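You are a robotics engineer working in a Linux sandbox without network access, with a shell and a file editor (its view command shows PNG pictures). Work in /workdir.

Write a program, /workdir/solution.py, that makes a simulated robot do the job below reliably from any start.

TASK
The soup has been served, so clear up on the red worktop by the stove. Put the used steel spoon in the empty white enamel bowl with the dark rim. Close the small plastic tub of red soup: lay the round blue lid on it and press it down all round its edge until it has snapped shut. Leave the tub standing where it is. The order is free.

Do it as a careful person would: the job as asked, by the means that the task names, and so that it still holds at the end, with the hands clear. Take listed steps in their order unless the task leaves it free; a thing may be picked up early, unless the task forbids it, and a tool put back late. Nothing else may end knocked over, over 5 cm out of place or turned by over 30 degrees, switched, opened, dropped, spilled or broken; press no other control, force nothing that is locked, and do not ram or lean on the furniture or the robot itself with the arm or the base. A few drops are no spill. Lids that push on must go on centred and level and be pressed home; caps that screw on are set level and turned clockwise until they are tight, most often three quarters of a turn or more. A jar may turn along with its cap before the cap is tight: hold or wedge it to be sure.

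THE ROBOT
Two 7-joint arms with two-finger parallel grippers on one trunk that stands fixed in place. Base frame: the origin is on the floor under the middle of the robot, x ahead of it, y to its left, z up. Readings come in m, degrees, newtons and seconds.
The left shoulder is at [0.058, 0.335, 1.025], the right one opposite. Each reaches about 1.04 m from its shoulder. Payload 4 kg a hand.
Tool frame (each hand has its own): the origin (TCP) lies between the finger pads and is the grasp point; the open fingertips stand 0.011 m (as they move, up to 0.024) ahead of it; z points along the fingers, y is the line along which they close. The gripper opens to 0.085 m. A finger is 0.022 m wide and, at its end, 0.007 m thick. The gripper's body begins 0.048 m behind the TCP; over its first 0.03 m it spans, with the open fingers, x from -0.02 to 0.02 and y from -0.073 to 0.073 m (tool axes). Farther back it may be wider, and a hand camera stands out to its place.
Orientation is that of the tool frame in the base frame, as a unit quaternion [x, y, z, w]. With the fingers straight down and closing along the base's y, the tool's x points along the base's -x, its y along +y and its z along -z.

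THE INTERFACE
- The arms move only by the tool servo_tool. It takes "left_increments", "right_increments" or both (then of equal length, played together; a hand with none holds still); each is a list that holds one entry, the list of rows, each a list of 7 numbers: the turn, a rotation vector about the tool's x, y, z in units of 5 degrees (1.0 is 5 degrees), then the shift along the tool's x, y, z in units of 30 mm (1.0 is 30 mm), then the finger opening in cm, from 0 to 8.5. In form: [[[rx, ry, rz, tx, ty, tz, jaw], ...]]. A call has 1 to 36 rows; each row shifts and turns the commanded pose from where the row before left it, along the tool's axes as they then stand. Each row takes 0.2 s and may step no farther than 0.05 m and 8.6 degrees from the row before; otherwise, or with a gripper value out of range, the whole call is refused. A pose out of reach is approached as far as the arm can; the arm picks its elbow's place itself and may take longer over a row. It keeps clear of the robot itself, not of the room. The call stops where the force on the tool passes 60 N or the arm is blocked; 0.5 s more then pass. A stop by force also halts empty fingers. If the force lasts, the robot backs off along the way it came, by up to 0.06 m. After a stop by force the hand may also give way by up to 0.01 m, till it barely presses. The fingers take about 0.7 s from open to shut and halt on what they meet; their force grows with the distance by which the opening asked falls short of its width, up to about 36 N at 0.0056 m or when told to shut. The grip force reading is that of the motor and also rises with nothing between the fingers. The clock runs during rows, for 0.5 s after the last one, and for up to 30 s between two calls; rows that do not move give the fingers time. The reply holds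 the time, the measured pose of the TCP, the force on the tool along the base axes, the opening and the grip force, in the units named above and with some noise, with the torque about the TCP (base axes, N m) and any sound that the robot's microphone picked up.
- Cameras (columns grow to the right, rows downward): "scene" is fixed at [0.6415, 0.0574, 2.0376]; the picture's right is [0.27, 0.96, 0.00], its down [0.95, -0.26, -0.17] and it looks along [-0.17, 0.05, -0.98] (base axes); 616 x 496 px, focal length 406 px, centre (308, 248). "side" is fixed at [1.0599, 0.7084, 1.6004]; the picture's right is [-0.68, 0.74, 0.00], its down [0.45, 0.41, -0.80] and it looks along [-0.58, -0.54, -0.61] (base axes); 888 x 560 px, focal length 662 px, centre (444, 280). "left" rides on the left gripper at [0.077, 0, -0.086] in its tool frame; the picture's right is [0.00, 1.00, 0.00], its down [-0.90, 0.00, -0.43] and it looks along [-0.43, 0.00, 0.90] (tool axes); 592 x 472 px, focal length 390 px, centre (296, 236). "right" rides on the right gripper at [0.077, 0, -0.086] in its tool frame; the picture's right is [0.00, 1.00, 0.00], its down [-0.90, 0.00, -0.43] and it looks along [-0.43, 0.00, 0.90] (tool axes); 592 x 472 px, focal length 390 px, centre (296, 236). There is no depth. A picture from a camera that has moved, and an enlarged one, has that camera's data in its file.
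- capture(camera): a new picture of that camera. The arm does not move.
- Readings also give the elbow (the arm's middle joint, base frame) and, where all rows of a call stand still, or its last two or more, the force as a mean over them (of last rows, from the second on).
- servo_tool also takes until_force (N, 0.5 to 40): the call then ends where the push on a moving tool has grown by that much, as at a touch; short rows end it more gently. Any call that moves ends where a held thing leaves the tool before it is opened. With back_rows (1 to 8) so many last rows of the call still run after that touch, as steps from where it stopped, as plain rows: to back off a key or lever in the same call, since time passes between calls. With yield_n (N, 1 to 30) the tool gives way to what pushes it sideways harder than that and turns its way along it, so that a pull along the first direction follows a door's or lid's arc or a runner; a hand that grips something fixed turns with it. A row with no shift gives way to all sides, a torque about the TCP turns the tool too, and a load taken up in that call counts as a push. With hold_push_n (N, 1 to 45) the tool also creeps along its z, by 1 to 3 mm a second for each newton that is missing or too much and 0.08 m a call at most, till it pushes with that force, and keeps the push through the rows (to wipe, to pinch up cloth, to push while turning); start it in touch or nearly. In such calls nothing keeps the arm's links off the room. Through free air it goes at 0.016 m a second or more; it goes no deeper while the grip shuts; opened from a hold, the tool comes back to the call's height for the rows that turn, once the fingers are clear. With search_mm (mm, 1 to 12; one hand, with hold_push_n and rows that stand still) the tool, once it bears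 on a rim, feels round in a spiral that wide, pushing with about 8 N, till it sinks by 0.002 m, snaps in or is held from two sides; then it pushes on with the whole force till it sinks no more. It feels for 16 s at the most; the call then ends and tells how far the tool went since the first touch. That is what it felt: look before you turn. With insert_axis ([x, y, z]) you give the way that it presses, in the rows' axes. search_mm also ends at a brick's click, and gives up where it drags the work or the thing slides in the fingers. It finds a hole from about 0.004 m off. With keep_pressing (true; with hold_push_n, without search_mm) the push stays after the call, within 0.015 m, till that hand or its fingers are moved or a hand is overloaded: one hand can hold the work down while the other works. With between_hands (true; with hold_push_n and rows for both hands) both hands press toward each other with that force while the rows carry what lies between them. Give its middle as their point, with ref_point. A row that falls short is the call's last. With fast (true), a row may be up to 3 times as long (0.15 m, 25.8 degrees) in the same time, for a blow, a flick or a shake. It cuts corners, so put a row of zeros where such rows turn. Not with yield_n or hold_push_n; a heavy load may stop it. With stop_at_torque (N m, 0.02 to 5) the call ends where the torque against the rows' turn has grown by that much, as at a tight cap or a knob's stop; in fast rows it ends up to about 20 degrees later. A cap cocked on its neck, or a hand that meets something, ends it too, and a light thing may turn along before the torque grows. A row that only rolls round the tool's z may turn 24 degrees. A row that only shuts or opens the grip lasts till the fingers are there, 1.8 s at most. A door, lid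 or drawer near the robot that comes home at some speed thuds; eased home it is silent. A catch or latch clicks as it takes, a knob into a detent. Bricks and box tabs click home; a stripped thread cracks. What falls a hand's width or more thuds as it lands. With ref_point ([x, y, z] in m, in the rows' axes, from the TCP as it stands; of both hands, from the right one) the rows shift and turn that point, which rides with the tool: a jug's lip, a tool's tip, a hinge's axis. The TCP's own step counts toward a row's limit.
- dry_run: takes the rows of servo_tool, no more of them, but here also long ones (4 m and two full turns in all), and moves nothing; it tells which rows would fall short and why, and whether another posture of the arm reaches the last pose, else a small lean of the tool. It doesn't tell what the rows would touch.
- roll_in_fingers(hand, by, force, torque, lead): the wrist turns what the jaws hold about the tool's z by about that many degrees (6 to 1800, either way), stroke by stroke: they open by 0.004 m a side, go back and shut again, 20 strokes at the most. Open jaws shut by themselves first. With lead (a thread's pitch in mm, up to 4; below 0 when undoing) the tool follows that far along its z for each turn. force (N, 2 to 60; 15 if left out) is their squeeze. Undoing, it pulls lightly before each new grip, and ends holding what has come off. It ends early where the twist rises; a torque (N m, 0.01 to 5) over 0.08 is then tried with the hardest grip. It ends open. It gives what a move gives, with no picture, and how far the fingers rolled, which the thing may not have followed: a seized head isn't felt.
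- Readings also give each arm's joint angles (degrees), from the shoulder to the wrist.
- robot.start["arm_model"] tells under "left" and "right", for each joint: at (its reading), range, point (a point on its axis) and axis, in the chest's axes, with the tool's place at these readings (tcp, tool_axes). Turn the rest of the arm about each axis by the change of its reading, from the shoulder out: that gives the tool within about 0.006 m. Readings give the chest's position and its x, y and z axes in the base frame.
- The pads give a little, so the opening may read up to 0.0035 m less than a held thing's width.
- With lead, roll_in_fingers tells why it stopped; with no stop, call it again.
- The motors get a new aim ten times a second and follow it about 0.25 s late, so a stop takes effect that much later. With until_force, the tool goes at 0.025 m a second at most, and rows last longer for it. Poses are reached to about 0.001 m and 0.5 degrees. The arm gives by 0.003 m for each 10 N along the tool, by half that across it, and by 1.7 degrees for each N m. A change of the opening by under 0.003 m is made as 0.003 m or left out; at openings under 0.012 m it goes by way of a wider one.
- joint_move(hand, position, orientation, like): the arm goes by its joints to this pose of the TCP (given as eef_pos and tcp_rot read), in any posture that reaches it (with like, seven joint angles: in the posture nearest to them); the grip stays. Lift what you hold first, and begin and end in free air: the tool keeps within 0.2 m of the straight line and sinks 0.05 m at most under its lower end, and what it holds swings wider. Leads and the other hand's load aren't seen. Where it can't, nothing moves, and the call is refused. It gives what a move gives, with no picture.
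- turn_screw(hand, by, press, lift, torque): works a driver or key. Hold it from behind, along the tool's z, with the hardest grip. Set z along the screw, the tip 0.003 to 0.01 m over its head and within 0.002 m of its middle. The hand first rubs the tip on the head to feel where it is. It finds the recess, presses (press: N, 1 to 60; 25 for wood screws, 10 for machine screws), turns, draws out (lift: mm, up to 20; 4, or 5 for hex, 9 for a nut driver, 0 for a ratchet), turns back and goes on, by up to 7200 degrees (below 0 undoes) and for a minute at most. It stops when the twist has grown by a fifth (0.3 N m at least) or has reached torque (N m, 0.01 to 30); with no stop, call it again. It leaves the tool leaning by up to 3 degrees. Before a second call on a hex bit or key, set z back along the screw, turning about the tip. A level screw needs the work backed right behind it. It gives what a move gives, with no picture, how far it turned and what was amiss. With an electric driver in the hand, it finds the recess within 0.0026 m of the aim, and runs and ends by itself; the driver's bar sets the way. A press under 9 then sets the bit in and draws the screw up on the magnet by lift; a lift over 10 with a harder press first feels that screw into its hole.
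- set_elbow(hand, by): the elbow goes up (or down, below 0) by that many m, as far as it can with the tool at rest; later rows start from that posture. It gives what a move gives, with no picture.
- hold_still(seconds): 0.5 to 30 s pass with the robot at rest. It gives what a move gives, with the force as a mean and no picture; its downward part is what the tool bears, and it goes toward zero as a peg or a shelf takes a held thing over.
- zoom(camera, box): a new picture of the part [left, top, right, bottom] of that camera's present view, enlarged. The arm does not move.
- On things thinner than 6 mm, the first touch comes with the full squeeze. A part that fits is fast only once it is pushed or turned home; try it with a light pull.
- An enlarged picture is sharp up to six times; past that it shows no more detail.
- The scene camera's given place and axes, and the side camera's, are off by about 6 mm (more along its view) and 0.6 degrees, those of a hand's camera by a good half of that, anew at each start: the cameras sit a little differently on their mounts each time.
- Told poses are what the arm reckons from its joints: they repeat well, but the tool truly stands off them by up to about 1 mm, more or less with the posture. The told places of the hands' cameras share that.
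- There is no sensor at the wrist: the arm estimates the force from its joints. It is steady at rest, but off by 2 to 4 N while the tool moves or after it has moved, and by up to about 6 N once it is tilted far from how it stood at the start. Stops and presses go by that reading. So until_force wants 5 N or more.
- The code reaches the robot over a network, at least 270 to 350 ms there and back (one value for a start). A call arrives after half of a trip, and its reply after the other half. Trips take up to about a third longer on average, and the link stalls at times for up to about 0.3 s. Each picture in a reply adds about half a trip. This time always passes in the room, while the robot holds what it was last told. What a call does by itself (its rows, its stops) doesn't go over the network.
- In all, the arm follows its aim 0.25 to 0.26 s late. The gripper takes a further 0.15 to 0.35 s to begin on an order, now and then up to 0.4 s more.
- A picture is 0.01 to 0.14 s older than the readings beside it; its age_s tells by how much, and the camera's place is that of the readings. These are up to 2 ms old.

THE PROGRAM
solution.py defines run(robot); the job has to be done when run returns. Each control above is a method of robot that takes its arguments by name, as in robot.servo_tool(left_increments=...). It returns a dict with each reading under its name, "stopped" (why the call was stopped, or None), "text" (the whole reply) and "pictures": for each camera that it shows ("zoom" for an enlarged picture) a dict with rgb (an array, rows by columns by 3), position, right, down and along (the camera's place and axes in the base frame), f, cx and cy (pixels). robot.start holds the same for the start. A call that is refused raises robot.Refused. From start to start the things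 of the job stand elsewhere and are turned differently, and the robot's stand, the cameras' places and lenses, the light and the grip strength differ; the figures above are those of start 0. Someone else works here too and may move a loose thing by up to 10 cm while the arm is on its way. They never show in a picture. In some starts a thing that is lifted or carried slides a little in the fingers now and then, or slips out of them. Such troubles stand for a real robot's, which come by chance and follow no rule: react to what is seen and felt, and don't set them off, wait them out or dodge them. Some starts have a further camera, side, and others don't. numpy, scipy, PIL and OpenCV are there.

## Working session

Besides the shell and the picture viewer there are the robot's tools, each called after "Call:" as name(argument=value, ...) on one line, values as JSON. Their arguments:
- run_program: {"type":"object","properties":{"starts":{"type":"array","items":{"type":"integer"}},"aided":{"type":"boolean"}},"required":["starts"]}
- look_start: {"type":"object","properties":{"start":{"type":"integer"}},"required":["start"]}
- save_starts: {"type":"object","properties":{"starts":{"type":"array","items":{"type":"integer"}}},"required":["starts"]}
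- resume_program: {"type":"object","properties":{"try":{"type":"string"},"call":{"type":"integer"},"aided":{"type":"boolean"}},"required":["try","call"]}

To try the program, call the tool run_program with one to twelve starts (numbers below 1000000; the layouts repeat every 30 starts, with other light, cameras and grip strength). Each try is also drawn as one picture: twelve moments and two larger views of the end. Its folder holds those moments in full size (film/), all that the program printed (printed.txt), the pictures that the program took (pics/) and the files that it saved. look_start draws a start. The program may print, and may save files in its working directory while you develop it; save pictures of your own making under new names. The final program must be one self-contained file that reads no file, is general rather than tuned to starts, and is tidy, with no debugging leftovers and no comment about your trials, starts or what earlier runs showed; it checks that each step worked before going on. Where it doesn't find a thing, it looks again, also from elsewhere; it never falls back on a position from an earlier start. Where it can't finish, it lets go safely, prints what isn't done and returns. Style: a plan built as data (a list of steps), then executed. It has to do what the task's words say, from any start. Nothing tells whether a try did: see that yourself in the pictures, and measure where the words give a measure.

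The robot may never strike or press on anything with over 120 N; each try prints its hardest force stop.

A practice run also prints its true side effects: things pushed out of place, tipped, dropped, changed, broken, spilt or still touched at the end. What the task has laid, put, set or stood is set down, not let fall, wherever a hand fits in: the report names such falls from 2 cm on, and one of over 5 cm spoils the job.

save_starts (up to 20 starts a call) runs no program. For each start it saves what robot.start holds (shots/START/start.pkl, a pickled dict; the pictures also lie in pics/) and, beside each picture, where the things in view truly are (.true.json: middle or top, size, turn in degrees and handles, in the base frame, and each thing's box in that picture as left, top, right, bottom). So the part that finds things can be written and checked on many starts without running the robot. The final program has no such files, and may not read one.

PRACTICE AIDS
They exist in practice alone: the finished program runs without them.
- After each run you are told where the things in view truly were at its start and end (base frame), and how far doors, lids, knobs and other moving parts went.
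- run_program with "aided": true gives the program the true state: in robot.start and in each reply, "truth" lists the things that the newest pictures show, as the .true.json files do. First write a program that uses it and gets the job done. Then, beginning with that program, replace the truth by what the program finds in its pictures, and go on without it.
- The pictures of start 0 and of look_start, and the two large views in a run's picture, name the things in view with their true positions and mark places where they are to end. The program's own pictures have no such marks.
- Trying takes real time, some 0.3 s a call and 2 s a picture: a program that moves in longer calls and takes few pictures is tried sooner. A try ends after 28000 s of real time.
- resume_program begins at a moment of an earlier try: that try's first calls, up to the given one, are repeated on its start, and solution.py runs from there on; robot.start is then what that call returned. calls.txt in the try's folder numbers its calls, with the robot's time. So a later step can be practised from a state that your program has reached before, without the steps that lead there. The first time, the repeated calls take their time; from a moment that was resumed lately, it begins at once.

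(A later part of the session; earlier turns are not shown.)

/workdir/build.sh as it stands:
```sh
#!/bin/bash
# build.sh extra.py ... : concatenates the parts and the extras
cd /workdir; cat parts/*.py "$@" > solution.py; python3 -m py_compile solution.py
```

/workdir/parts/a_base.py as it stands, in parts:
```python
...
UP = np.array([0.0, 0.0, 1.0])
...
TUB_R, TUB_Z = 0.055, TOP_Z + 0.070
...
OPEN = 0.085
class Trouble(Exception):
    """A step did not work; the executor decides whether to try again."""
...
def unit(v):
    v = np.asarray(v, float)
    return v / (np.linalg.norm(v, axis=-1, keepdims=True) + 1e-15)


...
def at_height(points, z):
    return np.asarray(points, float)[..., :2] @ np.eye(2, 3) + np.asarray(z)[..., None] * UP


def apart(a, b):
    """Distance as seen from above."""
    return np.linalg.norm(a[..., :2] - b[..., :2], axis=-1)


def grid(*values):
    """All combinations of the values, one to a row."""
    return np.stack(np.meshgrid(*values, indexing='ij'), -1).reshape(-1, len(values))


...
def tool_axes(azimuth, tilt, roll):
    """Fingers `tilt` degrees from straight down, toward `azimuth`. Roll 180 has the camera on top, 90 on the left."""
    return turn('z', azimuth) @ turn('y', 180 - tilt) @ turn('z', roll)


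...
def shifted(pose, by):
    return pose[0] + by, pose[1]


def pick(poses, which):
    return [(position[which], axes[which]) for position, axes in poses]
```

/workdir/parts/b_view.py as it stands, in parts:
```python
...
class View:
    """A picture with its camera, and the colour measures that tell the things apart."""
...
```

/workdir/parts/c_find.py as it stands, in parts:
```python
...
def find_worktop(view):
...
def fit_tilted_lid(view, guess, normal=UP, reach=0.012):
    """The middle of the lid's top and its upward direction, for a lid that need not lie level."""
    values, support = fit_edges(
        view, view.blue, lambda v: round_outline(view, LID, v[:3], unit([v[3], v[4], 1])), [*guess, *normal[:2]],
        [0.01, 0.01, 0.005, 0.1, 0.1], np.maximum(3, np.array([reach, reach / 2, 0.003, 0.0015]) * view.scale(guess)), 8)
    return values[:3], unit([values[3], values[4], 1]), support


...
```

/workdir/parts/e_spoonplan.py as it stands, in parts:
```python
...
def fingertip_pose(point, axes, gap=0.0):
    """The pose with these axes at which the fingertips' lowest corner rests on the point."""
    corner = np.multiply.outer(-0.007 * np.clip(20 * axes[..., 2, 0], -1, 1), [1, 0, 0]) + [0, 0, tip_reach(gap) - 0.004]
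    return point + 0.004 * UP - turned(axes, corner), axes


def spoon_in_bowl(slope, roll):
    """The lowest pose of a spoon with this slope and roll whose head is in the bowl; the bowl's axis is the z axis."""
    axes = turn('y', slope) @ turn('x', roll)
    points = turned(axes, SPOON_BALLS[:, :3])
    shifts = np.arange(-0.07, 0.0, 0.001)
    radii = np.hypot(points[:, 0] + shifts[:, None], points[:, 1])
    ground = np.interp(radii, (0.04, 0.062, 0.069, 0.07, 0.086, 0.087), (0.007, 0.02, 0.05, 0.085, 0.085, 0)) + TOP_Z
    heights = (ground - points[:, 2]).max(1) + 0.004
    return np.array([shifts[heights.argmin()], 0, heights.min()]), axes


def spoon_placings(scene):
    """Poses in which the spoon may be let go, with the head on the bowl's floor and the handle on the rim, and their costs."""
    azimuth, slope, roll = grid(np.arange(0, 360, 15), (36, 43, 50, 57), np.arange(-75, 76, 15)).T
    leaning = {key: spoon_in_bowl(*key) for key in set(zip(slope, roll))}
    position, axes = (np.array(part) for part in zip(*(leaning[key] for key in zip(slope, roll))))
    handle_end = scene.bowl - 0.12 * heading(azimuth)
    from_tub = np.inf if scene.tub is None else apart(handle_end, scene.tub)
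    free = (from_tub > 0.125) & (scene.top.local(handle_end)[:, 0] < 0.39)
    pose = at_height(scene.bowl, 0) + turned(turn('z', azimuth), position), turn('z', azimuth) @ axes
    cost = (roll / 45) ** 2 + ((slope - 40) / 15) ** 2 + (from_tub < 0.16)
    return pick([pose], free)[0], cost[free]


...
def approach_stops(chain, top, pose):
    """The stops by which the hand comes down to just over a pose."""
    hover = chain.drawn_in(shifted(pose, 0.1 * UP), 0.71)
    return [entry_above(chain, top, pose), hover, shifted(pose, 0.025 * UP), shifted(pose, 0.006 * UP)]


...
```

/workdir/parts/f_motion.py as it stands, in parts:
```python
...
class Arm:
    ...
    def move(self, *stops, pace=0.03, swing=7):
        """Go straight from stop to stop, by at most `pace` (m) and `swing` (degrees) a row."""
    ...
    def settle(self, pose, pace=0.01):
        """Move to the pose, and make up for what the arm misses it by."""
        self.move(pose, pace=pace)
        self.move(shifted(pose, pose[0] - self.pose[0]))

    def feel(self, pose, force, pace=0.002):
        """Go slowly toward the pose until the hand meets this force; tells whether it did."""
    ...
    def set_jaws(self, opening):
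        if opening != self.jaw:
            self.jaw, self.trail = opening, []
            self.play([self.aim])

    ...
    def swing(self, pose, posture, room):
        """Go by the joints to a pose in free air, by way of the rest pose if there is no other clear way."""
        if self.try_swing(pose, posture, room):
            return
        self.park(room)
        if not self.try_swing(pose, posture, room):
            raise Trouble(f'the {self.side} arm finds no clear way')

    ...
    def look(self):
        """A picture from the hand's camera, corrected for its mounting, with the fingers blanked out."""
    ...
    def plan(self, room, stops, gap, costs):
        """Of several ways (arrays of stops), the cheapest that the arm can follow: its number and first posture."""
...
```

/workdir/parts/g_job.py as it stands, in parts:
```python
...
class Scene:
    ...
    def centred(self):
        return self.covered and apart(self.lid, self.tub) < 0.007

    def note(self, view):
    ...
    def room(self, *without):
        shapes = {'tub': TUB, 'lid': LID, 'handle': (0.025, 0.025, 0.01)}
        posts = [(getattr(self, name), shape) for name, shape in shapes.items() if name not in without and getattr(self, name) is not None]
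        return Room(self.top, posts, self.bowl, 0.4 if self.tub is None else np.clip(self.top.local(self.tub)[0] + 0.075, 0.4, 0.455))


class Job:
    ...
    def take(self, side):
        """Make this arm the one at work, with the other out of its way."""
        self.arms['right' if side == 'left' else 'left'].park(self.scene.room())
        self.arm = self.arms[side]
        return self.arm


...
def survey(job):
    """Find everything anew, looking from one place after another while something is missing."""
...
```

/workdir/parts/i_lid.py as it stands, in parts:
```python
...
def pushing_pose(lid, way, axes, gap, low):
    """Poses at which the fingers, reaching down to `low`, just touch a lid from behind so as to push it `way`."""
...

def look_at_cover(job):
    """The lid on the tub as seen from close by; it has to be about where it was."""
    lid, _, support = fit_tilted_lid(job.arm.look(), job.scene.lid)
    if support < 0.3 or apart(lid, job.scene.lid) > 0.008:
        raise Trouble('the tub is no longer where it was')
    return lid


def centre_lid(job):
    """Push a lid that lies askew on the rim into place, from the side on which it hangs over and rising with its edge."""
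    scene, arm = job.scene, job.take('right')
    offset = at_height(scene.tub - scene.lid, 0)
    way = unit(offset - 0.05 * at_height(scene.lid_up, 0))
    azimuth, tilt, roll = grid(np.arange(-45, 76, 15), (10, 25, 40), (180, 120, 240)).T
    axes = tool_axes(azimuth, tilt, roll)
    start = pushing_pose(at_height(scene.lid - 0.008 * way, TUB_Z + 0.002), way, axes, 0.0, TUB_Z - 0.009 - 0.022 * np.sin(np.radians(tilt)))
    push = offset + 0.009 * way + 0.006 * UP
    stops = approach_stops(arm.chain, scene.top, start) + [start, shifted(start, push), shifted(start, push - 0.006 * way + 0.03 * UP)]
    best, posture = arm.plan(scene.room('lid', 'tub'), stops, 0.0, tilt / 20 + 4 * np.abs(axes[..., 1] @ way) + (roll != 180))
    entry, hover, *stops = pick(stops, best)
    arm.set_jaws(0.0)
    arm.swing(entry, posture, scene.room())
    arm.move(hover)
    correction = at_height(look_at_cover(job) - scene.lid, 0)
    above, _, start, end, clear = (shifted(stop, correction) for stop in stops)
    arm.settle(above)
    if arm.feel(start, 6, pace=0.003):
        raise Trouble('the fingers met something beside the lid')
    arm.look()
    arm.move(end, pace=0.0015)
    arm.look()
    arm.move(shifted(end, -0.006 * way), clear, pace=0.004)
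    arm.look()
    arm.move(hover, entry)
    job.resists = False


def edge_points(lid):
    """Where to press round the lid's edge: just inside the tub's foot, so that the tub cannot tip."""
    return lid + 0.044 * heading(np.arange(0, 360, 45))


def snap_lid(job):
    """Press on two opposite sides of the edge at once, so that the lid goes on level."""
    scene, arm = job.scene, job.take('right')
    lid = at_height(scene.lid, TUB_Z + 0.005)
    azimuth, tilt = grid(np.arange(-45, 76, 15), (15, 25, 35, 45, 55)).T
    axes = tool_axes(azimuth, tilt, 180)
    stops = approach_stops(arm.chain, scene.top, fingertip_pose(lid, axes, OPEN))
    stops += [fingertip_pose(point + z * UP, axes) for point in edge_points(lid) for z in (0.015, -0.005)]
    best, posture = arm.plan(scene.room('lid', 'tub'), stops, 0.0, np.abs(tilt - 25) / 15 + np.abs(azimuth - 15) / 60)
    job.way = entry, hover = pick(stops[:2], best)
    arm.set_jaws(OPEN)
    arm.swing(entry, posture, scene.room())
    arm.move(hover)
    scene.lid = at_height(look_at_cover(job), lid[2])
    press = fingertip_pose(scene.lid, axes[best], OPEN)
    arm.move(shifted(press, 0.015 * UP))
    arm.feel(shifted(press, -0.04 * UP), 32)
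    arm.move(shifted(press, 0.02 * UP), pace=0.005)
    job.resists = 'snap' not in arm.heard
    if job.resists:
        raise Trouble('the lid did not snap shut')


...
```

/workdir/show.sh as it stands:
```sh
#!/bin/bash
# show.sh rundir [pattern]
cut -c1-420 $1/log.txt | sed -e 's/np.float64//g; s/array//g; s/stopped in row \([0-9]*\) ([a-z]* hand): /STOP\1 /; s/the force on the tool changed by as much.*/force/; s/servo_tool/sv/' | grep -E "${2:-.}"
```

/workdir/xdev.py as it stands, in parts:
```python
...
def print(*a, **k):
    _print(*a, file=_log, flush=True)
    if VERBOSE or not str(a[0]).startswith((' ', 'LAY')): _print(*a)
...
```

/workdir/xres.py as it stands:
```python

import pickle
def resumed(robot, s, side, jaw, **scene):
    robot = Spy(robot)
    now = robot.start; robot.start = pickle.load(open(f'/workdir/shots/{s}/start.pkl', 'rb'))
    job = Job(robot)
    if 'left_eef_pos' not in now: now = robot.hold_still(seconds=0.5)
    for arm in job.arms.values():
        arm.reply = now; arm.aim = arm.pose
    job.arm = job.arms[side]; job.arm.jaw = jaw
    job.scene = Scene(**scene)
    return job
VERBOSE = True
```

View /workdir/runs/037_start21/film.png

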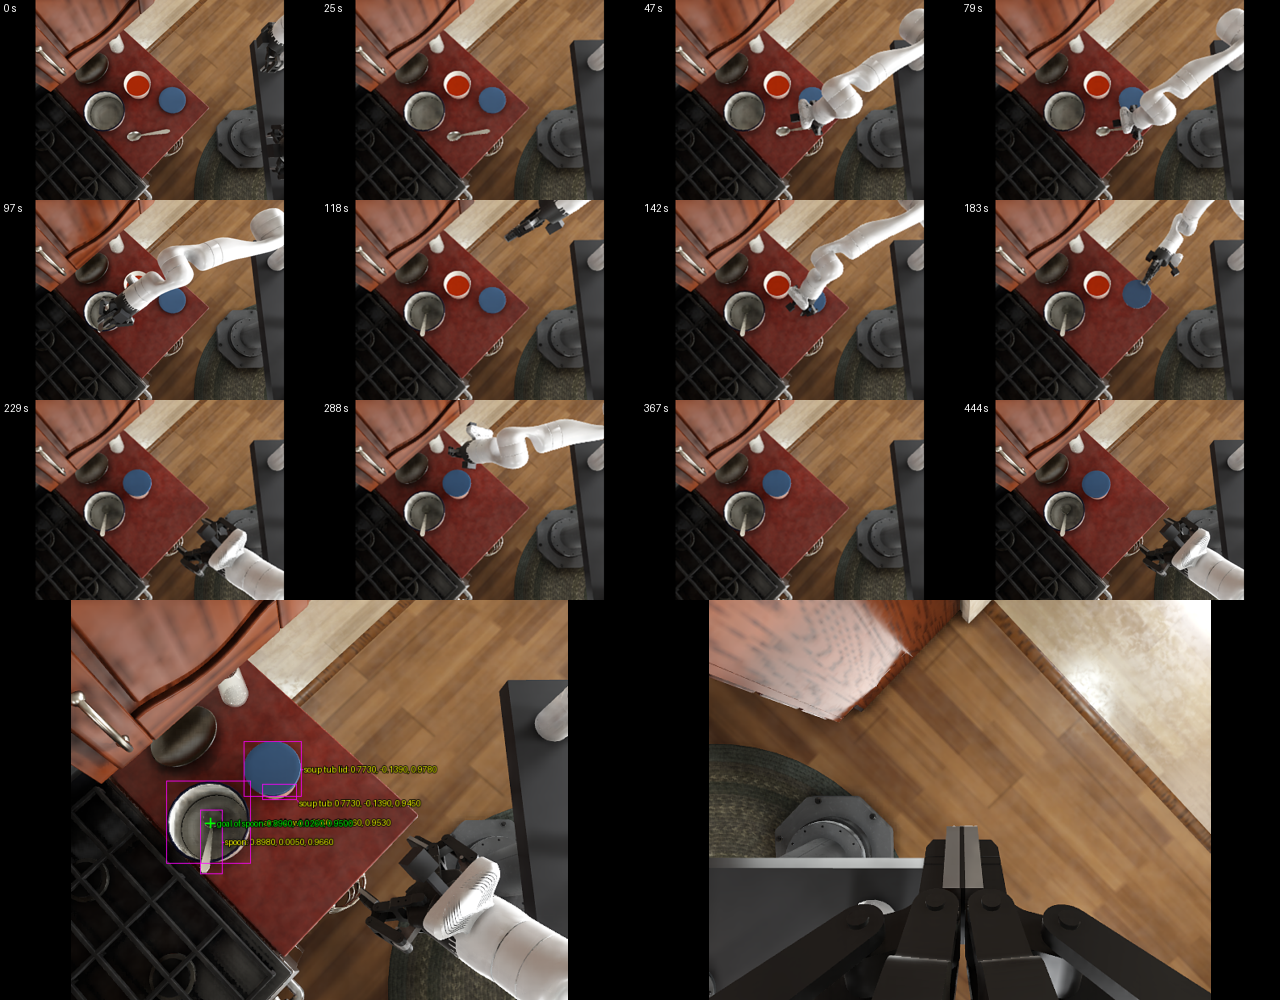

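```bash
cd /workdir && ls runs/037_start21/pics | head -80; cat mont.py; for s in 3 4 7; do echo == $s; ./show.sh runs/037_start$s 'Now|That|heard|LAY|capture (right|left)' | sed -e 's/spoon \[[^;]*; bowl [^;]*;//' | awk '/Now: lay the lid/{f=1} f' | cut -c1-200; done
```

```text
000_left.json
000_left.png
000_right.json
000_right.png
000_scene.json
000_scene.png
000_side.json
000_side.png
001_scene.json
001_scene.png
006_left.json
006_left.png
013_right.json
013_right.png
018_right.json
018_right.png
031_left.json
031_left.png
038_right.json
038_right.png
043_right.json
043_right.png
053_scene.json
053_scene.png
057_scene.json
057_scene.png
067_left.json
067_left.png
073_right.json
073_right.png
076_right.json
076_right.png
082_right.json
082_right.png
090_right.json
090_right.png
101_right.json
101_right.png
103_right.json
103_right.png
105_right.json
105_right.png
116_right.json
116_right.png
118_right.json
118_right.png
125_left.json
125_left.png
132_right.json
132_right.png
141_left.json
141_left.png
147_right.json
147_right.png
153_left.json
153_left.png
158_right.json
158_right.png
164_left.json
164_left.png
169_right.json
169_right.png
174_left.json
174_left.png
180_right.json
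180_right.png
216_left.json
216_left.png
import sys,cv2,numpy as np
def mont(files,out,cols=4,w=460,labels=None):
    ims=[]
    for i,f in enumerate(files):
        im=cv2.imread(f) if isinstance(f,str) else f
        im=cv2.resize(im,(w,int(im.shape[0]*w/im.shape[1])),interpolation=cv2.INTER_AREA if w<im.shape[1] else cv2.INTER_CUBIC)
        cv2.putText(im,str(labels[i] if labels else i),(5,20),0,0.6,(0,255,255),2)
        ims.append(im)
    h=max(i.shape[0] for i in ims)
    ims=[np.pad(i,((0,h-i.shape[0]),(0,0),(0,0))) for i in ims]
    while len(ims)%cols: ims.append(np.zeros_like(ims[0]))
    cv2.imwrite(out,np.vstack([np.hstack(ims[i:i+cols]) for i in range(0,len(ims),cols)]))
if __name__=='__main__':
    mont(sys.argv[4:],sys.argv[1],int(sys.argv[2]),int(sys.argv[3]),[f.split('/')[-1][:-4] for f in sys.argv[4:]])
== 3
Now: lay the lid on the tub.
  #33 capture right  tub [0.757, -0.193, 0.945] y17.0 t0 [0.91, 0.98]; lid [0.636, -0.099, 0.915] y-135.0 t0 [0.91, 0.92]
  #35 capture right  tub [0.757, -0.193, 0.945] y17.0 t0 [0.91, 0.98]; lid [0.636, -0.099, 0.915] y-135.0 t0 [0.91, 0.92]
  #40 capture right  tub [0.757, -0.193, 0.945] y17.0 t0 [0.91, 0.98]; lid [0.591, -0.14, 0.915] y-136.0 t0 [0.91, 0.92]
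  #47 capture right  tub [0.757, -0.193, 0.945] y17.0 t0 [0.91, 0.98]; lid [0.591, -0.14, 0.915] y-136.0 t0 [0.91, 0.92]
  #56 capture right  tub [0.757, -0.193, 0.945] y17.0 t0 [0.91, 0.98]; lid [0.622, -0.11, 1.043] y-137.0 t18 [1.016, 1.069]
That did not work: the lid has slipped in the fingers.
  #64 capture left  tub [0.757, -0.193, 0.945] y17.0 t0 [0.91, 0.98]
Now: lay the lid on the tub.
  #69 capture right  tub [0.757, -0.193, 0.945] y17.0 t0 [0.91, 0.98]; lid [0.59, -0.141, 0.915] y-137.0 t0 [0.91, 0.92]
  #78 capture right  tub [0.757, -0.193, 0.945] y17.0 t0 [0.91, 0.98]; lid [0.622, -0.111, 1.055] y-137.0 t5 [1.044, 1.065]
  #80 capture right  tub [0.757, -0.193, 0.945] y17.0 t0 [0.91, 0.98]; lid [0.738, -0.22, 1.056] y-137.0 t4 [1.046, 1.066]
LAY [ 0.7386 -0.2183  1.0631] [ 0.7585 -0.1911  0.98  ] 0.7393483709273183 [0.001  0.0018 0.0578]
  #82 capture right  tub [0.757, -0.193, 0.945] y17.0 t0 [0.91, 0.98]; lid [0.739, -0.22, 1.01] y-137.0 t4 [1.0, 1.02]
LAY [ 0.7392 -0.218   1.0162] [ 0.7556 -0.1928  0.98  ] 0.8247422680412371 [0.001  0.     0.0579]
  #91 capture right  tub [0.757, -0.193, 0.945] y17.0 t0 [0.91, 0.98]; lid [0.741, -0.214, 0.982] y-137.0 t8 [0.968, 0.996]
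  #93 capture right  tub [0.758, -0.192, 0.945] y17.0 t0 [0.91, 0.98]; lid [0.757, -0.192, 0.98] y-138.0 t0 [0.975, 0.985]
  #98 capture left  tub [0.758, -0.192, 0.945] y17.0 t0 [0.91, 0.98]
Now: press the lid shut all round.
  #103 capture right  tub [0.758, -0.192, 0.945] y17.0 t0 [0.91, 0.98]; lid [0.757, -0.192, 0.98] y-138.0 t0 [0.975, 0.985]
  #105 sv r t=261 [0.7613, -0.1918, 0.9988] F [-1.2, 2.9, 4.4] gap 0.0853 [ 17  39  -4  71  32  44 -53] heard: snap STOP24 force
  #136 capture left  tub [0.758, -0.192, 0.945] y17.0 t0 [0.91, 0.98]
== 4
Now: lay the lid on the tub.
  #34 capture right  tub [0.638, -0.147, 0.945] y50.0 t0 [0.91, 0.98]; lid [0.549, -0.011, 0.915] y-135.0 t0 [0.91, 0.92]
  #36 capture right  tub [0.638, -0.147, 0.945] y50.0 t0 [0.91, 0.98]; lid [0.549, -0.011, 0.915] y-135.0 t0 [0.91, 0.92]
  #41 capture right  tub [0.638, -0.147, 0.945] y50.0 t0 [0.91, 0.98]; lid [0.498, -0.051, 0.915] y-134.0 t0 [0.91, 0.92]
  #48 capture right  tub [0.638, -0.147, 0.945] y50.0 t0 [0.91, 0.98]; lid [0.498, -0.051, 0.915] y-134.0 t0 [0.91, 0.92]
  #57 capture right  tub [0.638, -0.147, 0.945] y50.0 t0 [0.91, 0.98]; lid [0.532, -0.016, 1.056] y-134.0 t4 [1.046, 1.067]
  #59 capture right  tub [0.638, -0.147, 0.945] y50.0 t0 [0.91, 0.98]; lid [0.621, -0.17, 1.057] y-139.0 t2 [1.05, 1.065]
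LAY [ 0.6217 -0.1688  1.0635] [ 0.6386 -0.145   0.98  ] 0.8395989974937343 [0.0018 0.0024 0.0649]
  #61 capture right  tub [0.638, -0.147, 0.945] y50.0 t0 [0.91, 0.98]; lid [0.621, -0.17, 1.013] y-139.0 t2 [1.005, 1.02]
LAY [ 0.6222 -0.1679  1.0192] [ 0.6366 -0.1469  0.98  ] 0.8105263157894737 [0.0013 0.0029 0.0657]
  #70 capture right  tub [0.638, -0.147, 0.945] y50.0 t0 [0.91, 0.98]; lid [0.627, -0.165, 0.982] y-139.0 t7 [0.968, 0.997]
  #72 capture right  tub [0.638, -0.147, 0.945] y50.0 t0 [0.91, 0.98]; lid [0.64, -0.149, 0.983] y-143.0 t6 [0.97, 0.997]
  #77 capture left  tub [0.638, -0.147, 0.945] y50.0 t0 [0.91, 0.98]
Now: press the lid shut all round.
  #83 capture right  tub [0.638, -0.147, 0.945] y50.0 t0 [0.91, 0.98]; lid [0.64, -0.148, 0.98] y-143.0 t0 [0.975, 0.985]
  #85 sv r t=208 [0.6444, -0.1468, 0.9978] F [-3.0, -1.4, 4.6] gap 0.0853 [  5  24 -18  98  24  25 -23] heard: snap STOP23 force
  #116 capture left  tub [0.641, -0.146, 0.945] y51.0 t0 [0.91, 0.98]
== 7
Now: lay the lid on the tub.
  #49 capture right  tub [0.745, -0.235, 0.945] y-77.0 t0 [0.91, 0.98]; lid [0.628, -0.09, 0.915] y-135.0 t0 [0.91, 0.92]
  #51 capture right  tub [0.745, -0.235, 0.945] y-77.0 t0 [0.91, 0.98]; lid [0.628, -0.09, 0.915] y-135.0 t0 [0.91, 0.92]
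  #56 capture right  tub [0.745, -0.235, 0.945] y-77.0 t0 [0.91, 0.98]; lid [0.583, -0.136, 0.915] y-133.0 t0 [0.91, 0.92]
  #63 capture right  tub [0.745, -0.235, 0.945] y-77.0 t0 [0.91, 0.98]; lid [0.583, -0.136, 0.915] y-133.0 t0 [0.91, 0.92]
  #72 capture right  tub [0.745, -0.235, 0.945] y-77.0 t0 [0.91, 0.98]; lid [0.618, -0.101, 1.051] y-133.0 t10 [1.034, 1.067]
That did not work: the lid has slipped in the fingers.
  #80 capture left  tub [0.745, -0.235, 0.945] y-77.0 t0 [0.91, 0.98]; lid [0.583, -0.136, 0.915] y-133.0 t0 [0.91, 0.92]
Now: lay the lid on the tub.
  #85 capture right  tub [0.745, -0.235, 0.945] y-77.0 t0 [0.91, 0.98]; lid [0.583, -0.136, 0.915] y-133.0 t0 [0.91, 0.92]
  #94 capture right  tub [0.745, -0.235, 0.945] y-77.0 t0 [0.91, 0.98]; lid [0.618, -0.1, 1.058] y-133.0 t3 [1.049, 1.066]
  #96 capture right  tub [0.745, -0.235, 0.945] y-77.0 t0 [0.91, 0.98]; lid [0.729, -0.257, 1.059] y-133.0 t1 [1.052, 1.066]
LAY [ 0.7288 -0.2567  1.0656] [ 0.7461 -0.2333  0.98  ] 0.7644110275689223 [0.0012 0.0045 0.0636]
  #98 capture right  tub [0.745, -0.235, 0.945] y-77.0 t0 [0.91, 0.98]; lid [0.729, -0.257, 1.014] y-133.0 t1 [1.007, 1.02]
LAY [ 0.7291 -0.2565  1.0203] [ 0.7432 -0.2353  0.98  ] 0.7349397590361446 [0.0006 0.0042 0.0634]
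  #107 capture right  tub [0.745, -0.235, 0.945] y-77.0 t0 [0.91, 0.98]; lid [0.732, -0.252, 0.982] y-133.0 t8 [0.969, 0.996]
  #109 capture right  tub [0.745, -0.234, 0.945] y-77.0 t0 [0.91, 0.98]; lid [0.744, -0.236, 0.984] y-134.0 t7 [0.971, 0.996]
  #114 capture left  tub [0.745, -0.234, 0.945] y-77.0 t0 [0.91, 0.98]
Now: press the lid shut all round.
  #119 capture right  tub [0.745, -0.234, 0.945] y-77.0 t0 [0.91, 0.98]; lid [0.743, -0.237, 0.982] y-134.0 t4 [0.971, 0.993]
  #121 sv r t=301 [0.7466, -0.2377, 0.9976] F [-1.0, -0.7, 3.9] gap 0.0852 [ -9  32 -20  94  14   9  -1] heard: snap STOP24 force
  #152 capture left  tub [0.75, -0.234, 0.945] y-77.0 t0 [0.91, 0.98]
```

```bash
cd /workdir && P=runs/037_start21/pics; python3 mont.py tmp/m.png 4 440 $P/101_right.png $P/103_right.png $P/105_right.png $P/116_right.png $P/118_right.png $P/125_left.png $P/132_right.png $P/147_right.png
```

```text
(no output)
```

View /workdir/tmp/m.png

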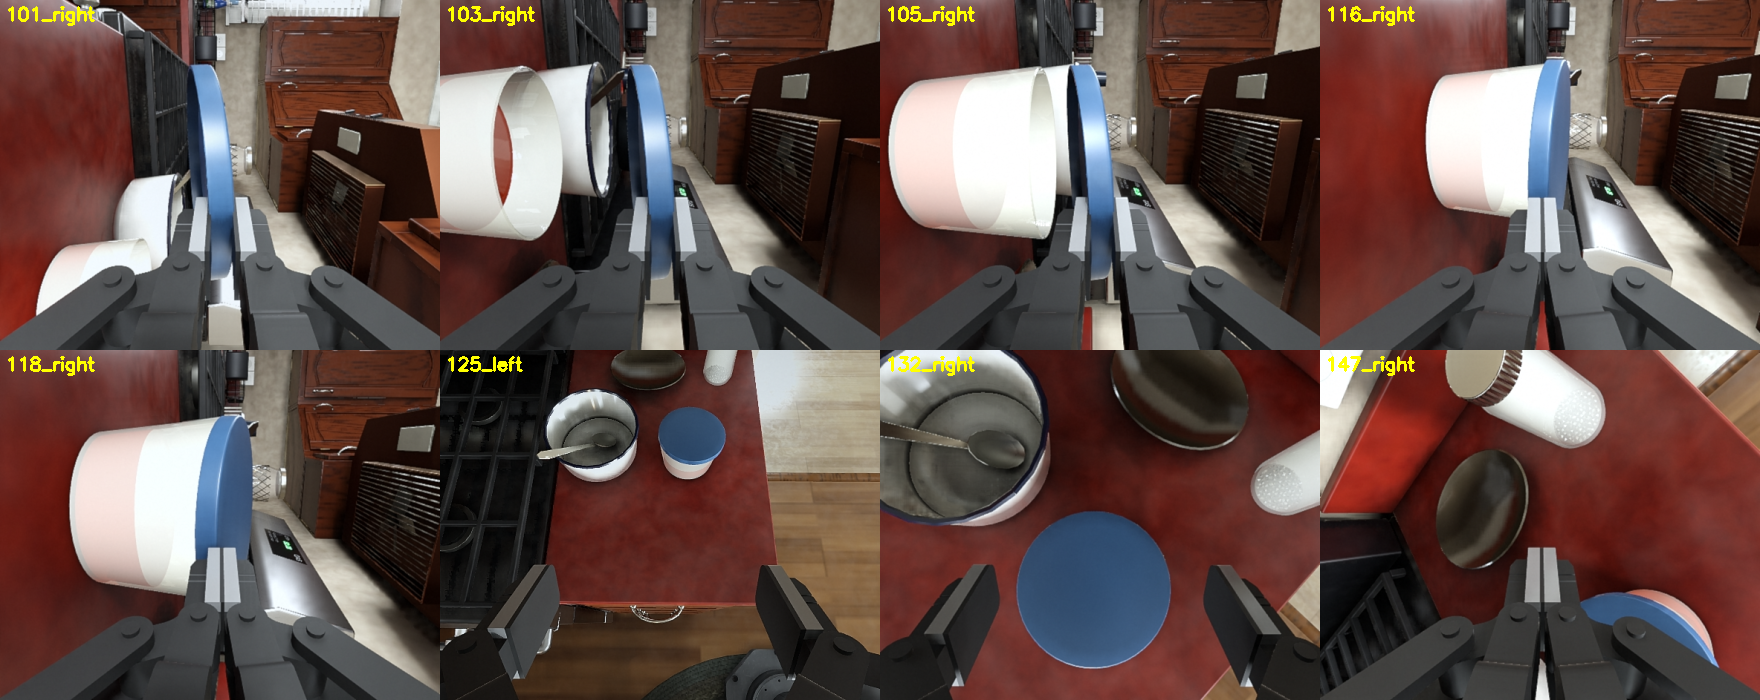

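```bash
cd /workdir && python3 - <<'EOF'
import re
p='parts/i_lid.py'; s=open(p).read()
old=s[s.index('def centre_lid'):s.index('def edge_points')]
new='''def centre_lid(job):
    """Push a lid that lies askew on the rim into place, from the side on which it hangs over and rising with its edge."""
    scene, arm = job.scene, job.take('right')
    offset = at_height(scene.tub - scene.lid, 0)
    way = unit(offset - 0.1 * at_height(scene.lid_up, 0))
    azimuth, tilt, roll = grid(np.arange(-45, 76, 15), (10, 25, 40), (180, 120, 240)).T
    axes = tool_axes(azimuth, tilt, roll)
    start = pushing_pose(at_height(scene.lid - 0.008 * way, TUB_Z + 0.002), way, axes, 0.0, TUB_Z - 0.009 - 0.022 * np.sin(np.radians(tilt)))
    push = (max(offset @ way, 0.003) + 0.010) * way + 0.006 * UP
    stops = approach_stops(arm.chain, scene.top, fingertip_pose(scene.lid, axes, OPEN))[:2]
    stops += [shifted(start, 0.035 * UP), start, shifted(start, push), shifted(start, push - 0.006 * way + 0.03 * UP)]
    best, posture = arm.plan(scene.room('lid', 'tub'), stops, 0.0, tilt / 20 + 4 * np.abs(axes[..., 1] @ way) + (roll != 180))
    entry, hover, *stops = pick(stops, best)
    correction = at_height(look_at_cover(job, entry, posture, hover) - scene.lid, 0)
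    above, start, end, clear = (shifted(stop, correction) for stop in stops)
    arm.set_jaws(0.0)
    arm.settle(above, pace=0.02)
    if arm.feel(start, 6, pace=0.003):
        raise Trouble('the fingers met something beside the lid')
    arm.look()
    arm.move(end, pace=0.0015)
    arm.look()
    arm.move(shifted(end, -0.006 * way), clear, pace=0.004)
    arm.look()
    arm.move(hover, entry)
    job.resists = False


'''
s=s.replace(old,new)
old=s[s.index('def look_at_cover'):s.index('def centre_lid')]
new='''def look_at_cover(job, entry, posture, hover):
    """Bring the open hand over the tub and see the lid from close by; it has to be about where it was."""
    job.arm.set_jaws(OPEN)
    job.arm.swing(entry, posture, job.scene.room())
    job.arm.move(hover)
    lid, _, support = fit_tilted_lid(job.arm.look(), job.scene.lid)
    if support < 0.3 or apart(lid, job.scene.lid) > 0.008:
        raise Trouble('the tub is no longer where it was')
    return lid


'''
s=s.replace(old,new)
s=s.replace('''    arm.set_jaws(OPEN)
    arm.swing(entry, posture, scene.room())
    arm.move(hover)
    scene.lid = at_height(look_at_cover(job), lid[2])
''','''    scene.lid = at_height(look_at_cover(job, entry, posture, hover), lid[2])
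''')
open(p,'w').write(s)
EOF
cat x5.py; cat > x6.py <<'EOF'

def run(robot):
    S = int(open('/workdir/tmp/S').read())
    job = resumed(robot, S, 'right', 0.0)
    job.arms['left'].jaw = OPEN
    job.scene.top = find_worktop(View(robot.start['pictures']['scene']))
    survey(job)
    print('offset', job.scene.lid - job.scene.tub, job.scene.lid_up)
    centre_lid(job)
    survey(job)
    print('offset', job.scene.lid - job.scene.tub, job.scene.lid_up)
    snap_lid(job)
EOF
./build.sh xdev.py xres.py x6.py; echo 21 > tmp/S; sed -n 90,100p runs/037_start21/calls.txt | cut -c1-150
```

```text
SHOW = ('soup tub', 'soup tub lid')
def run(robot):
    job = resumed(robot, 3, 'right', 0.0, top=Worktop(np.array([0.4673, -0.0512, 0.91]), -44.9), tub=np.array([0.7557, -0.1932, 0.98]))
    arm = job.arm; az = 60.08; ahead = heading(az); tub = job.scene.tub
    job.arms['left'].resting = True
    arm.settle(edge_on(at_height(tub - 0.082 * ahead, 0.977), az, 87))
    arm.move(shifted(arm.aim, 0.74 * (0.026 * ahead + 0.006 * UP)), pace=0.002)
    arm.withdraw(job.scene.top)
    survey(job)
    try: snap_lid(job)
    except Trouble as t: print(t)
    job.arm.move(shifted(job.arm.aim, 0.05 * UP)); job.arm.look()
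90 206.8 s capture
91 211.8 s servo_tool
92 212.2 s capture
93 214.1 s servo_tool
94 216.5 s servo_tool
95 225.8 s joint_move
96 229.2 s joint_move
97 229.6 s capture
98 234.5 s joint_move
99 237.1 s servo_tool
100 240.6 s joint_move
```

Call:
resume_program(try="runs/037_start21", call=94, aided=true)

```text
start 21: the program crashed; ended at 217 s after 0 calls; force stops 0; side effects: none; picture: runs/038_start21/film.png
truly, at the start (base frame, m): spoon middle [0.725, 0.058, 0.914], turned 8.0 degrees; enamel bowl middle [0.896, -0.026, 0.953], turned -135.0 degrees; soup tub middle [0.769, -0.141, 0.945], turned -127.0 degrees; soup tub lid middle [0.624, -0.086, 0.915], turned -135.0 degrees
truly, at the end (base frame, m): spoon middle [0.898, 0.005, 0.966], turned -86.0 degrees; enamel bowl middle [0.896, -0.026, 0.953], turned -135.0 degrees; soup tub middle [0.77, -0.141, 0.945], turned -127.0 degrees; soup tub lid middle [0.769, -0.144, 0.982], turned -134.0 degrees; shaker cap middle [0.868, -0.337, 1.04], turned -135.0 degrees; sugar shaker middle [0.868, -0.337, 0.977], turned -135.0 degrees; spoon rest middle [0.974, -0.231, 0.922], turned -135.0 degrees; stove-side top drawer middle [0.761, -0.05, 0.768], slid to 0.0 (shut 0.0, open 0.41)
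truly, parts that move: stove-side top drawer slides from 0 (shut) to 410 (open) mm: 0 at the start, 0 to 0 on the way, 0 at the end; front right burner knob turns from 0 (shut) to 170 (open) degrees: 0 at the start, 0 to 0 on the way, 0 at the end; stove-side second drawer slides from 0 (shut) to 410 (open) mm: 0 at the start, 0 to 0 on the way, 0 at the end; back right burner knob turns from 0 (shut) to 170 (open) degrees: 0 at the start, 0 to 0 on the way, 0 at the end
Traceback (most recent call last):
  File "solution.py", line 1453, in run
    job.scene.top = find_worktop(View(robot.start['pictures']['scene']))
                                      ~~~~~~~~~~~~~~~~~~~~~~~^^^^^^^^^
KeyError: 'scene'
```

```bash
cd /workdir && sed -i "s/find_worktop(View(robot.start\['pictures'\]\['scene'\]))/find_worktop(View(job.robot.start['pictures']['scene']))/" x6.py && ./build.sh xdev.py xres.py x6.py
```

```text
(no output)
```

Call:
resume_program(try="runs/037_start21", call=94, aided=true)

```text
start 21: the program ran to its end; ended at 305 s after 29 calls; force stops 0; side effects: none; picture: runs/039_start21/film.png
truly, at the start (base frame, m): spoon middle [0.725, 0.058, 0.914], turned 8.0 degrees; enamel bowl middle [0.896, -0.026, 0.953], turned -135.0 degrees; soup tub middle [0.769, -0.141, 0.945], turned -127.0 degrees; soup tub lid middle [0.624, -0.086, 0.915], turned -135.0 degrees
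truly, at the end (base frame, m): spoon middle [0.898, 0.005, 0.966], turned -86.0 degrees; enamel bowl middle [0.896, -0.026, 0.953], turned -135.0 degrees; soup tub middle [0.771, -0.141, 0.945], turned -127.0 degrees; soup tub lid middle [0.771, -0.141, 0.978], turned -134.0 degrees; shaker cap middle [0.868, -0.337, 1.04], turned -135.0 degrees; sugar shaker middle [0.868, -0.337, 0.977], turned -135.0 degrees; spoon rest middle [0.974, -0.231, 0.922], turned -135.0 degrees; stove-side top drawer middle [0.761, -0.05, 0.768], slid to 0.0 (shut 0.0, open 0.41); stove-side second drawer middle [0.76, -0.049, 0.602], slid to 0.0 (shut 0.0, open 0.41)
truly, parts that move: stove-side top drawer slides from 0 (shut) to 410 (open) mm: 0 at the start, 0 to 0 on the way, 0 at the end; stove-side second drawer slides from 0 (shut) to 410 (open) mm: 0 at the start, 0 to 0 on the way, 0 at the end
.026, 0.953] y-135.0 t0 [0.91, 0.995]; tub [0.77, -0.141, 0.945] y-127.0 t0 [0.91, 0.98]; lid [0.769, -0.141, 0.98] y-134.0 t0 [0.975, 0.985]
  #18 servo_tool r t=269 [0.5978, -0.059, 1.1612] F [1.9, -1.5, -1.4] gap 0.0 [  55   30   19   60   29   78 -132]
  #19 joint_move r t=276 [0.2999, -0.4805, 1.2] F [0.6, -1.0, 1.0] gap 0.0 [ 67 -44  35  95  36 102 -22]
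  #20 joint_move l t=279 [0.5859, 0.1056, 1.2948] F [1.5, 0.5, 1.0] gap 0.0853 [ -4  12 -20  64 -19  67  32]
  #21 capture left spoon [0.898, 0.005, 0.966] y-86.0 t39 [0.905, 1.026]; bowl [0.896, -0.026, 0.953] y-135.0 t0 [0.91, 0.995]; tub [0.77, -0.141, 0.945] y-127.0 t0 [0.91, 0.98]; lid [0.769, -0.141, 0.98] y-134.0 t0 [0.975, 0.985]
    fit_worktop -> (Worktop(corner=array([ 0.463 , -0.0548,  0.91  ]), azimuth=np.float64(-45.16951283838412)), 0.990)
    find_bowl -> [ 0.8987 -0.0303  0.994 ]
    fit_spoon -> (Spoon(centre=array([ 0.918 , -0.2529,  0.91  ]), azimuth=np.float64(233.49204534245226)), 0.304)
    handle score 0.9613306
    find_handle -> [0.895  0.0752 1.0166]
    fit_tilted_lid -> ([ 0.7678 -0.1441  0.9871], [ 0.0058 -0.0088  0.9999], 1.000)
    find_lid -> ([ 0.7678 -0.1441  0.9871], [ 0.0058 -0.0088  0.9999])
    find_tub_under -> [ 0.7682 -0.1442  0.98  ]
offset [-0.0004  0.0001  0.0071] [ 0.0058 -0.0088  0.9999]
  #22 joint_move l t=285 [0.3002, 0.4797, 1.2] F [0.5, -0.1, 0.7] gap 0.0853 [-46 -15   2  94 -14  87  47]
  #23 servo_tool r t=288 [0.2999, -0.4805, 1.2001] F [0.9, -0.4, 0.3] gap 0.0853 [ 67 -44  35  95  36 102 -22]
  #24 joint_move r t=292 [0.6244, -0.0349, 1.16] F [1.7, -1.4, 0.2] gap 0.0853 [ 31  25 -10  65  29  65 -46]
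  #25 servo_tool r t=294 [0.7701, -0.144, 1.0987] F [0.3, -1.0, -0.4] gap 0.0853 [ 14  37 -11  55  22  56 -28]
  #26 capture right spoon [0.898, 0.005, 0.966] y-86.0 t39 [0.905, 1.026]; bowl [0.896, -0.026, 0.953] y-135.0 t0 [0.91, 0.995]; tub [0.77, -0.141, 0.945] y-127.0 t0 [0.91, 0.98]; lid [0.769, -0.141, 0.98] y-134.0 t0 [0.975, 0.985]
    fit_tilted_lid -> ([ 0.769  -0.1422  0.9847], [ 0.0048 -0.0036  1.    ], 1.000)
  #27 servo_tool r t=296 [0.7721, -0.1419, 1.014] F [-1.0, -2.7, 0.0] gap 0.0853 [ 15  39  -8  67  25  43 -34]
  #28 servo_tool r t=303 [0.7726, -0.1418, 0.9991] F [-0.1, -1.4, 1.3] gap 0.0853 [ 15  39  -8  71  28  38 -37] heard: snap stopped in row 27 (right hand): the force on the tool changed by as much as was asked; the
  #29 servo_tool r t=304 [0.772, -0.1418, 1.016] F [0.2, -2.0, -1.5] gap 0.0853 [ 15  38  -9  69  27  40 -36]
```

```bash
cd /workdir && export OMP_NUM_THREADS=1 OPENBLAS_NUM_THREADS=1 && cat dev.py t_why.py && python3 - <<'EOF'
p='parts/g_job.py'; s=open(p).read()
s=s.replace('''        return self.covered and apart(self.lid, self.tub) < 0.007
''','''        return self.covered and apart(self.lid, self.tub) < 0.007 and self.lid_up[2] > np.cos(np.radians(2.5))
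''')
open(p,'w').write(s)
p='parts/e_spoonplan.py'; s=open(p).read()
s=s.replace('''    """The lowest pose of a spoon with this slope and roll whose head is in the bowl; the bowl's axis is the z axis."""''',
'''    """The lowest pose of a spoon with this slope and roll whose head is well into the bowl; the bowl's axis is the z axis."""''')
s=s.replace('''    return np.array([shifts[heights.argmin()], 0, heights.min()]), axes
''','''    best = (heights - 0.2 * shifts).argmin()
    return np.array([shifts[best], 0, heights[best]]), axes
''')
s=s.replace("(36, 43, 50, 57)","(36, 43, 50)").replace("((slope - 40) / 15) ** 2","((slope - 38) / 13) ** 2")
open(p,'w').write(s)
EOF
python3 - <<'EOF'
import glob
exec(''.join(open(f).read() for f in sorted(glob.glob('/workdir/parts/*.py'))))
for sl in (36,43,50,57):
    print(sl, [np.round(spoon_in_bowl(sl,r)[0][[0,2]],3).tolist() for r in (0,30,60,75)])
EOF
```

```text
import numpy as np, cv2, pickle, json, glob
from lib0 import *
from mont import mont
def load(path):
    c={k:(np.array(v) if isinstance(v,list) else v) for k,v in json.load(open(path[:-4]+'.json')).items()}
    c['rgb']=cv2.imread(path)[...,::-1].copy(); return c
def start(s): return pickle.load(open(f'shots/{s}/start.pkl','rb'))
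def truth(s):
    T={}
    for k in (s%30,s%30+30,s):
        for f in glob.glob(f'shots/{k}/pics/*.true.json'):
            for t in json.load(open(f))['things']: T[t['name']]=t
    return T
def back(c,uv,z):
    uv=np.asarray(uv,float)
    d=c['along']+((uv[...,:1]-c['cx'])*c['right']+(uv[...,1:]-c['cy'])*c['down'])/c['f']
    return c['position']+d*((z-c['position'][2])/d[...,2:])
def rect(c,z=0.91,x=(0.35,1.25),y=(-0.55,0.4),res=0.002):
    X,Y=np.meshgrid(np.arange(x[1],x[0],-res),np.arange(y[1],y[0],-res),indexing='ij')
    uv=proj(c,np.stack([X,Y,np.full_like(X,z)],-1)).astype(np.float32)
    return cv2.remap(c['rgb'],uv[...,0]-.5,uv[...,1]-.5,cv2.INTER_LINEAR)
def grid(c,P,e1,e2,r1,r2,g,px=0.00025):
    a=np.arange(r1[0],r1[1],px); b=np.arange(r2[1],r2[0],-px); A,Bz=np.meshgrid(a,b)
    uv=proj(c,P+A[...,None]*e1+Bz[...,None]*e2).astype(np.float32)-.5
    im=cv2.remap(c['rgb'],uv[...,0],uv[...,1],cv2.INTER_LINEAR)[...,::-1].copy(); im=(255*(im/255.)**0.7).astype(np.uint8)
    for t in np.arange(-1,1,g):
        x=int(round((t-r1[0])/px)); y=int(round((r2[1]-t)/px)); col=(0,255,255) if abs(t)<1e-6 else (0,160,0)
        cv2.line(im,(x,0),(x,len(b)),col,1); cv2.line(im,(0,y),(len(a),y),col,1); cv2.putText(im,'%d'%round(t*1000),(0,y),0,0.4,(255,255,255)); cv2.putText(im,'%d'%round(t*1000),(x,len(b)-4),0,0.4,(255,255,255))
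    return im
import sys, collections
src=open('t_sim.py').read().split("if __name__")[0]; exec(src)
_plan=Arm.plan; seen=set()
def plan(self, room, stops, gap, costs):
    try: return _plan(self, room, stops, gap, costs)
    except Trouble:
        key=(len(stops),len(costs),round(float(stops[-1][0].sum()),3))
        if key in seen: raise
        seen.add(key)
        ch=self.chain; C=collections.Counter(); fin=np.isfinite(costs)
        st=np.array([ch.stretch(s) for s in stops]); ok=fin&(st<0.722).all(0)
        print('PLANFAIL stops',len(stops),'cands',len(costs),'free',fin.sum(),'stretch ok',ok.sum(),'min stretch',st.min(1).round(2),file=sys.stderr)
        idx=np.nonzero(ok)[0]
        if len(idx):
            which,q=ch.postures_for(pick(stops,idx)[0]); S=pick(stops,idx[which]); live=np.ones(len(q),bool); print(' postures',len(q),'of cands',len(set(which)),file=sys.stderr)
            for k,(a,b) in enumerate(zip(S,S[1:]) if len(q) else []):
                for pose in between(a,b,0.025,8):
                    q,re=ch.solve(q,pose,3); B=ch.balls(q,gap); cl=room.is_clear(B); al=ch.allows(q)
                    for i in np.nonzero(live&~(re&cl&al))[0]:
                        if not re[i]: why='reach'
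                        elif not al[i]: why='limit%d'%np.argmax(np.maximum(ch.range[:,0]-q[i],q[i]-ch.range[:,1]))
                        else:
                            j=[j for j in range(B.shape[1]) if not room.is_clear(B[i,j:j+1])][0]; why='ball%d@%s'%(j,room.top.local(B[i,j,:3]).round(1))
                        C[k,why]+=1
                    live&=re&cl&al
            print(' ',C.most_common(12),file=sys.stderr)
        raise
Arm.plan=plan
ONLY, moved, seed = sys.argv[1], sys.argv[2], int(sys.argv[3])
if ONLY == 'spoon': del PLAN[1:]
if ONLY == 'lay': del PLAN[2:]; ONLY='lid'
for n in map(int, sys.argv[4:]): one(n, moved, seed)
36 [[-0.033, 0.969], [-0.033, 0.97], [-0.027, 0.975], [-0.024, 0.977]]
43 [[-0.031, 0.976], [-0.03, 0.977], [-0.024, 0.982], [-0.021, 0.984]]
50 [[-0.023, 0.984], [-0.023, 0.985], [-0.019, 0.988], [-0.017, 0.99]]
57 [[-0.015, 0.991], [-0.015, 0.992], [-0.013, 0.993], [-0.011, 0.995]]
```

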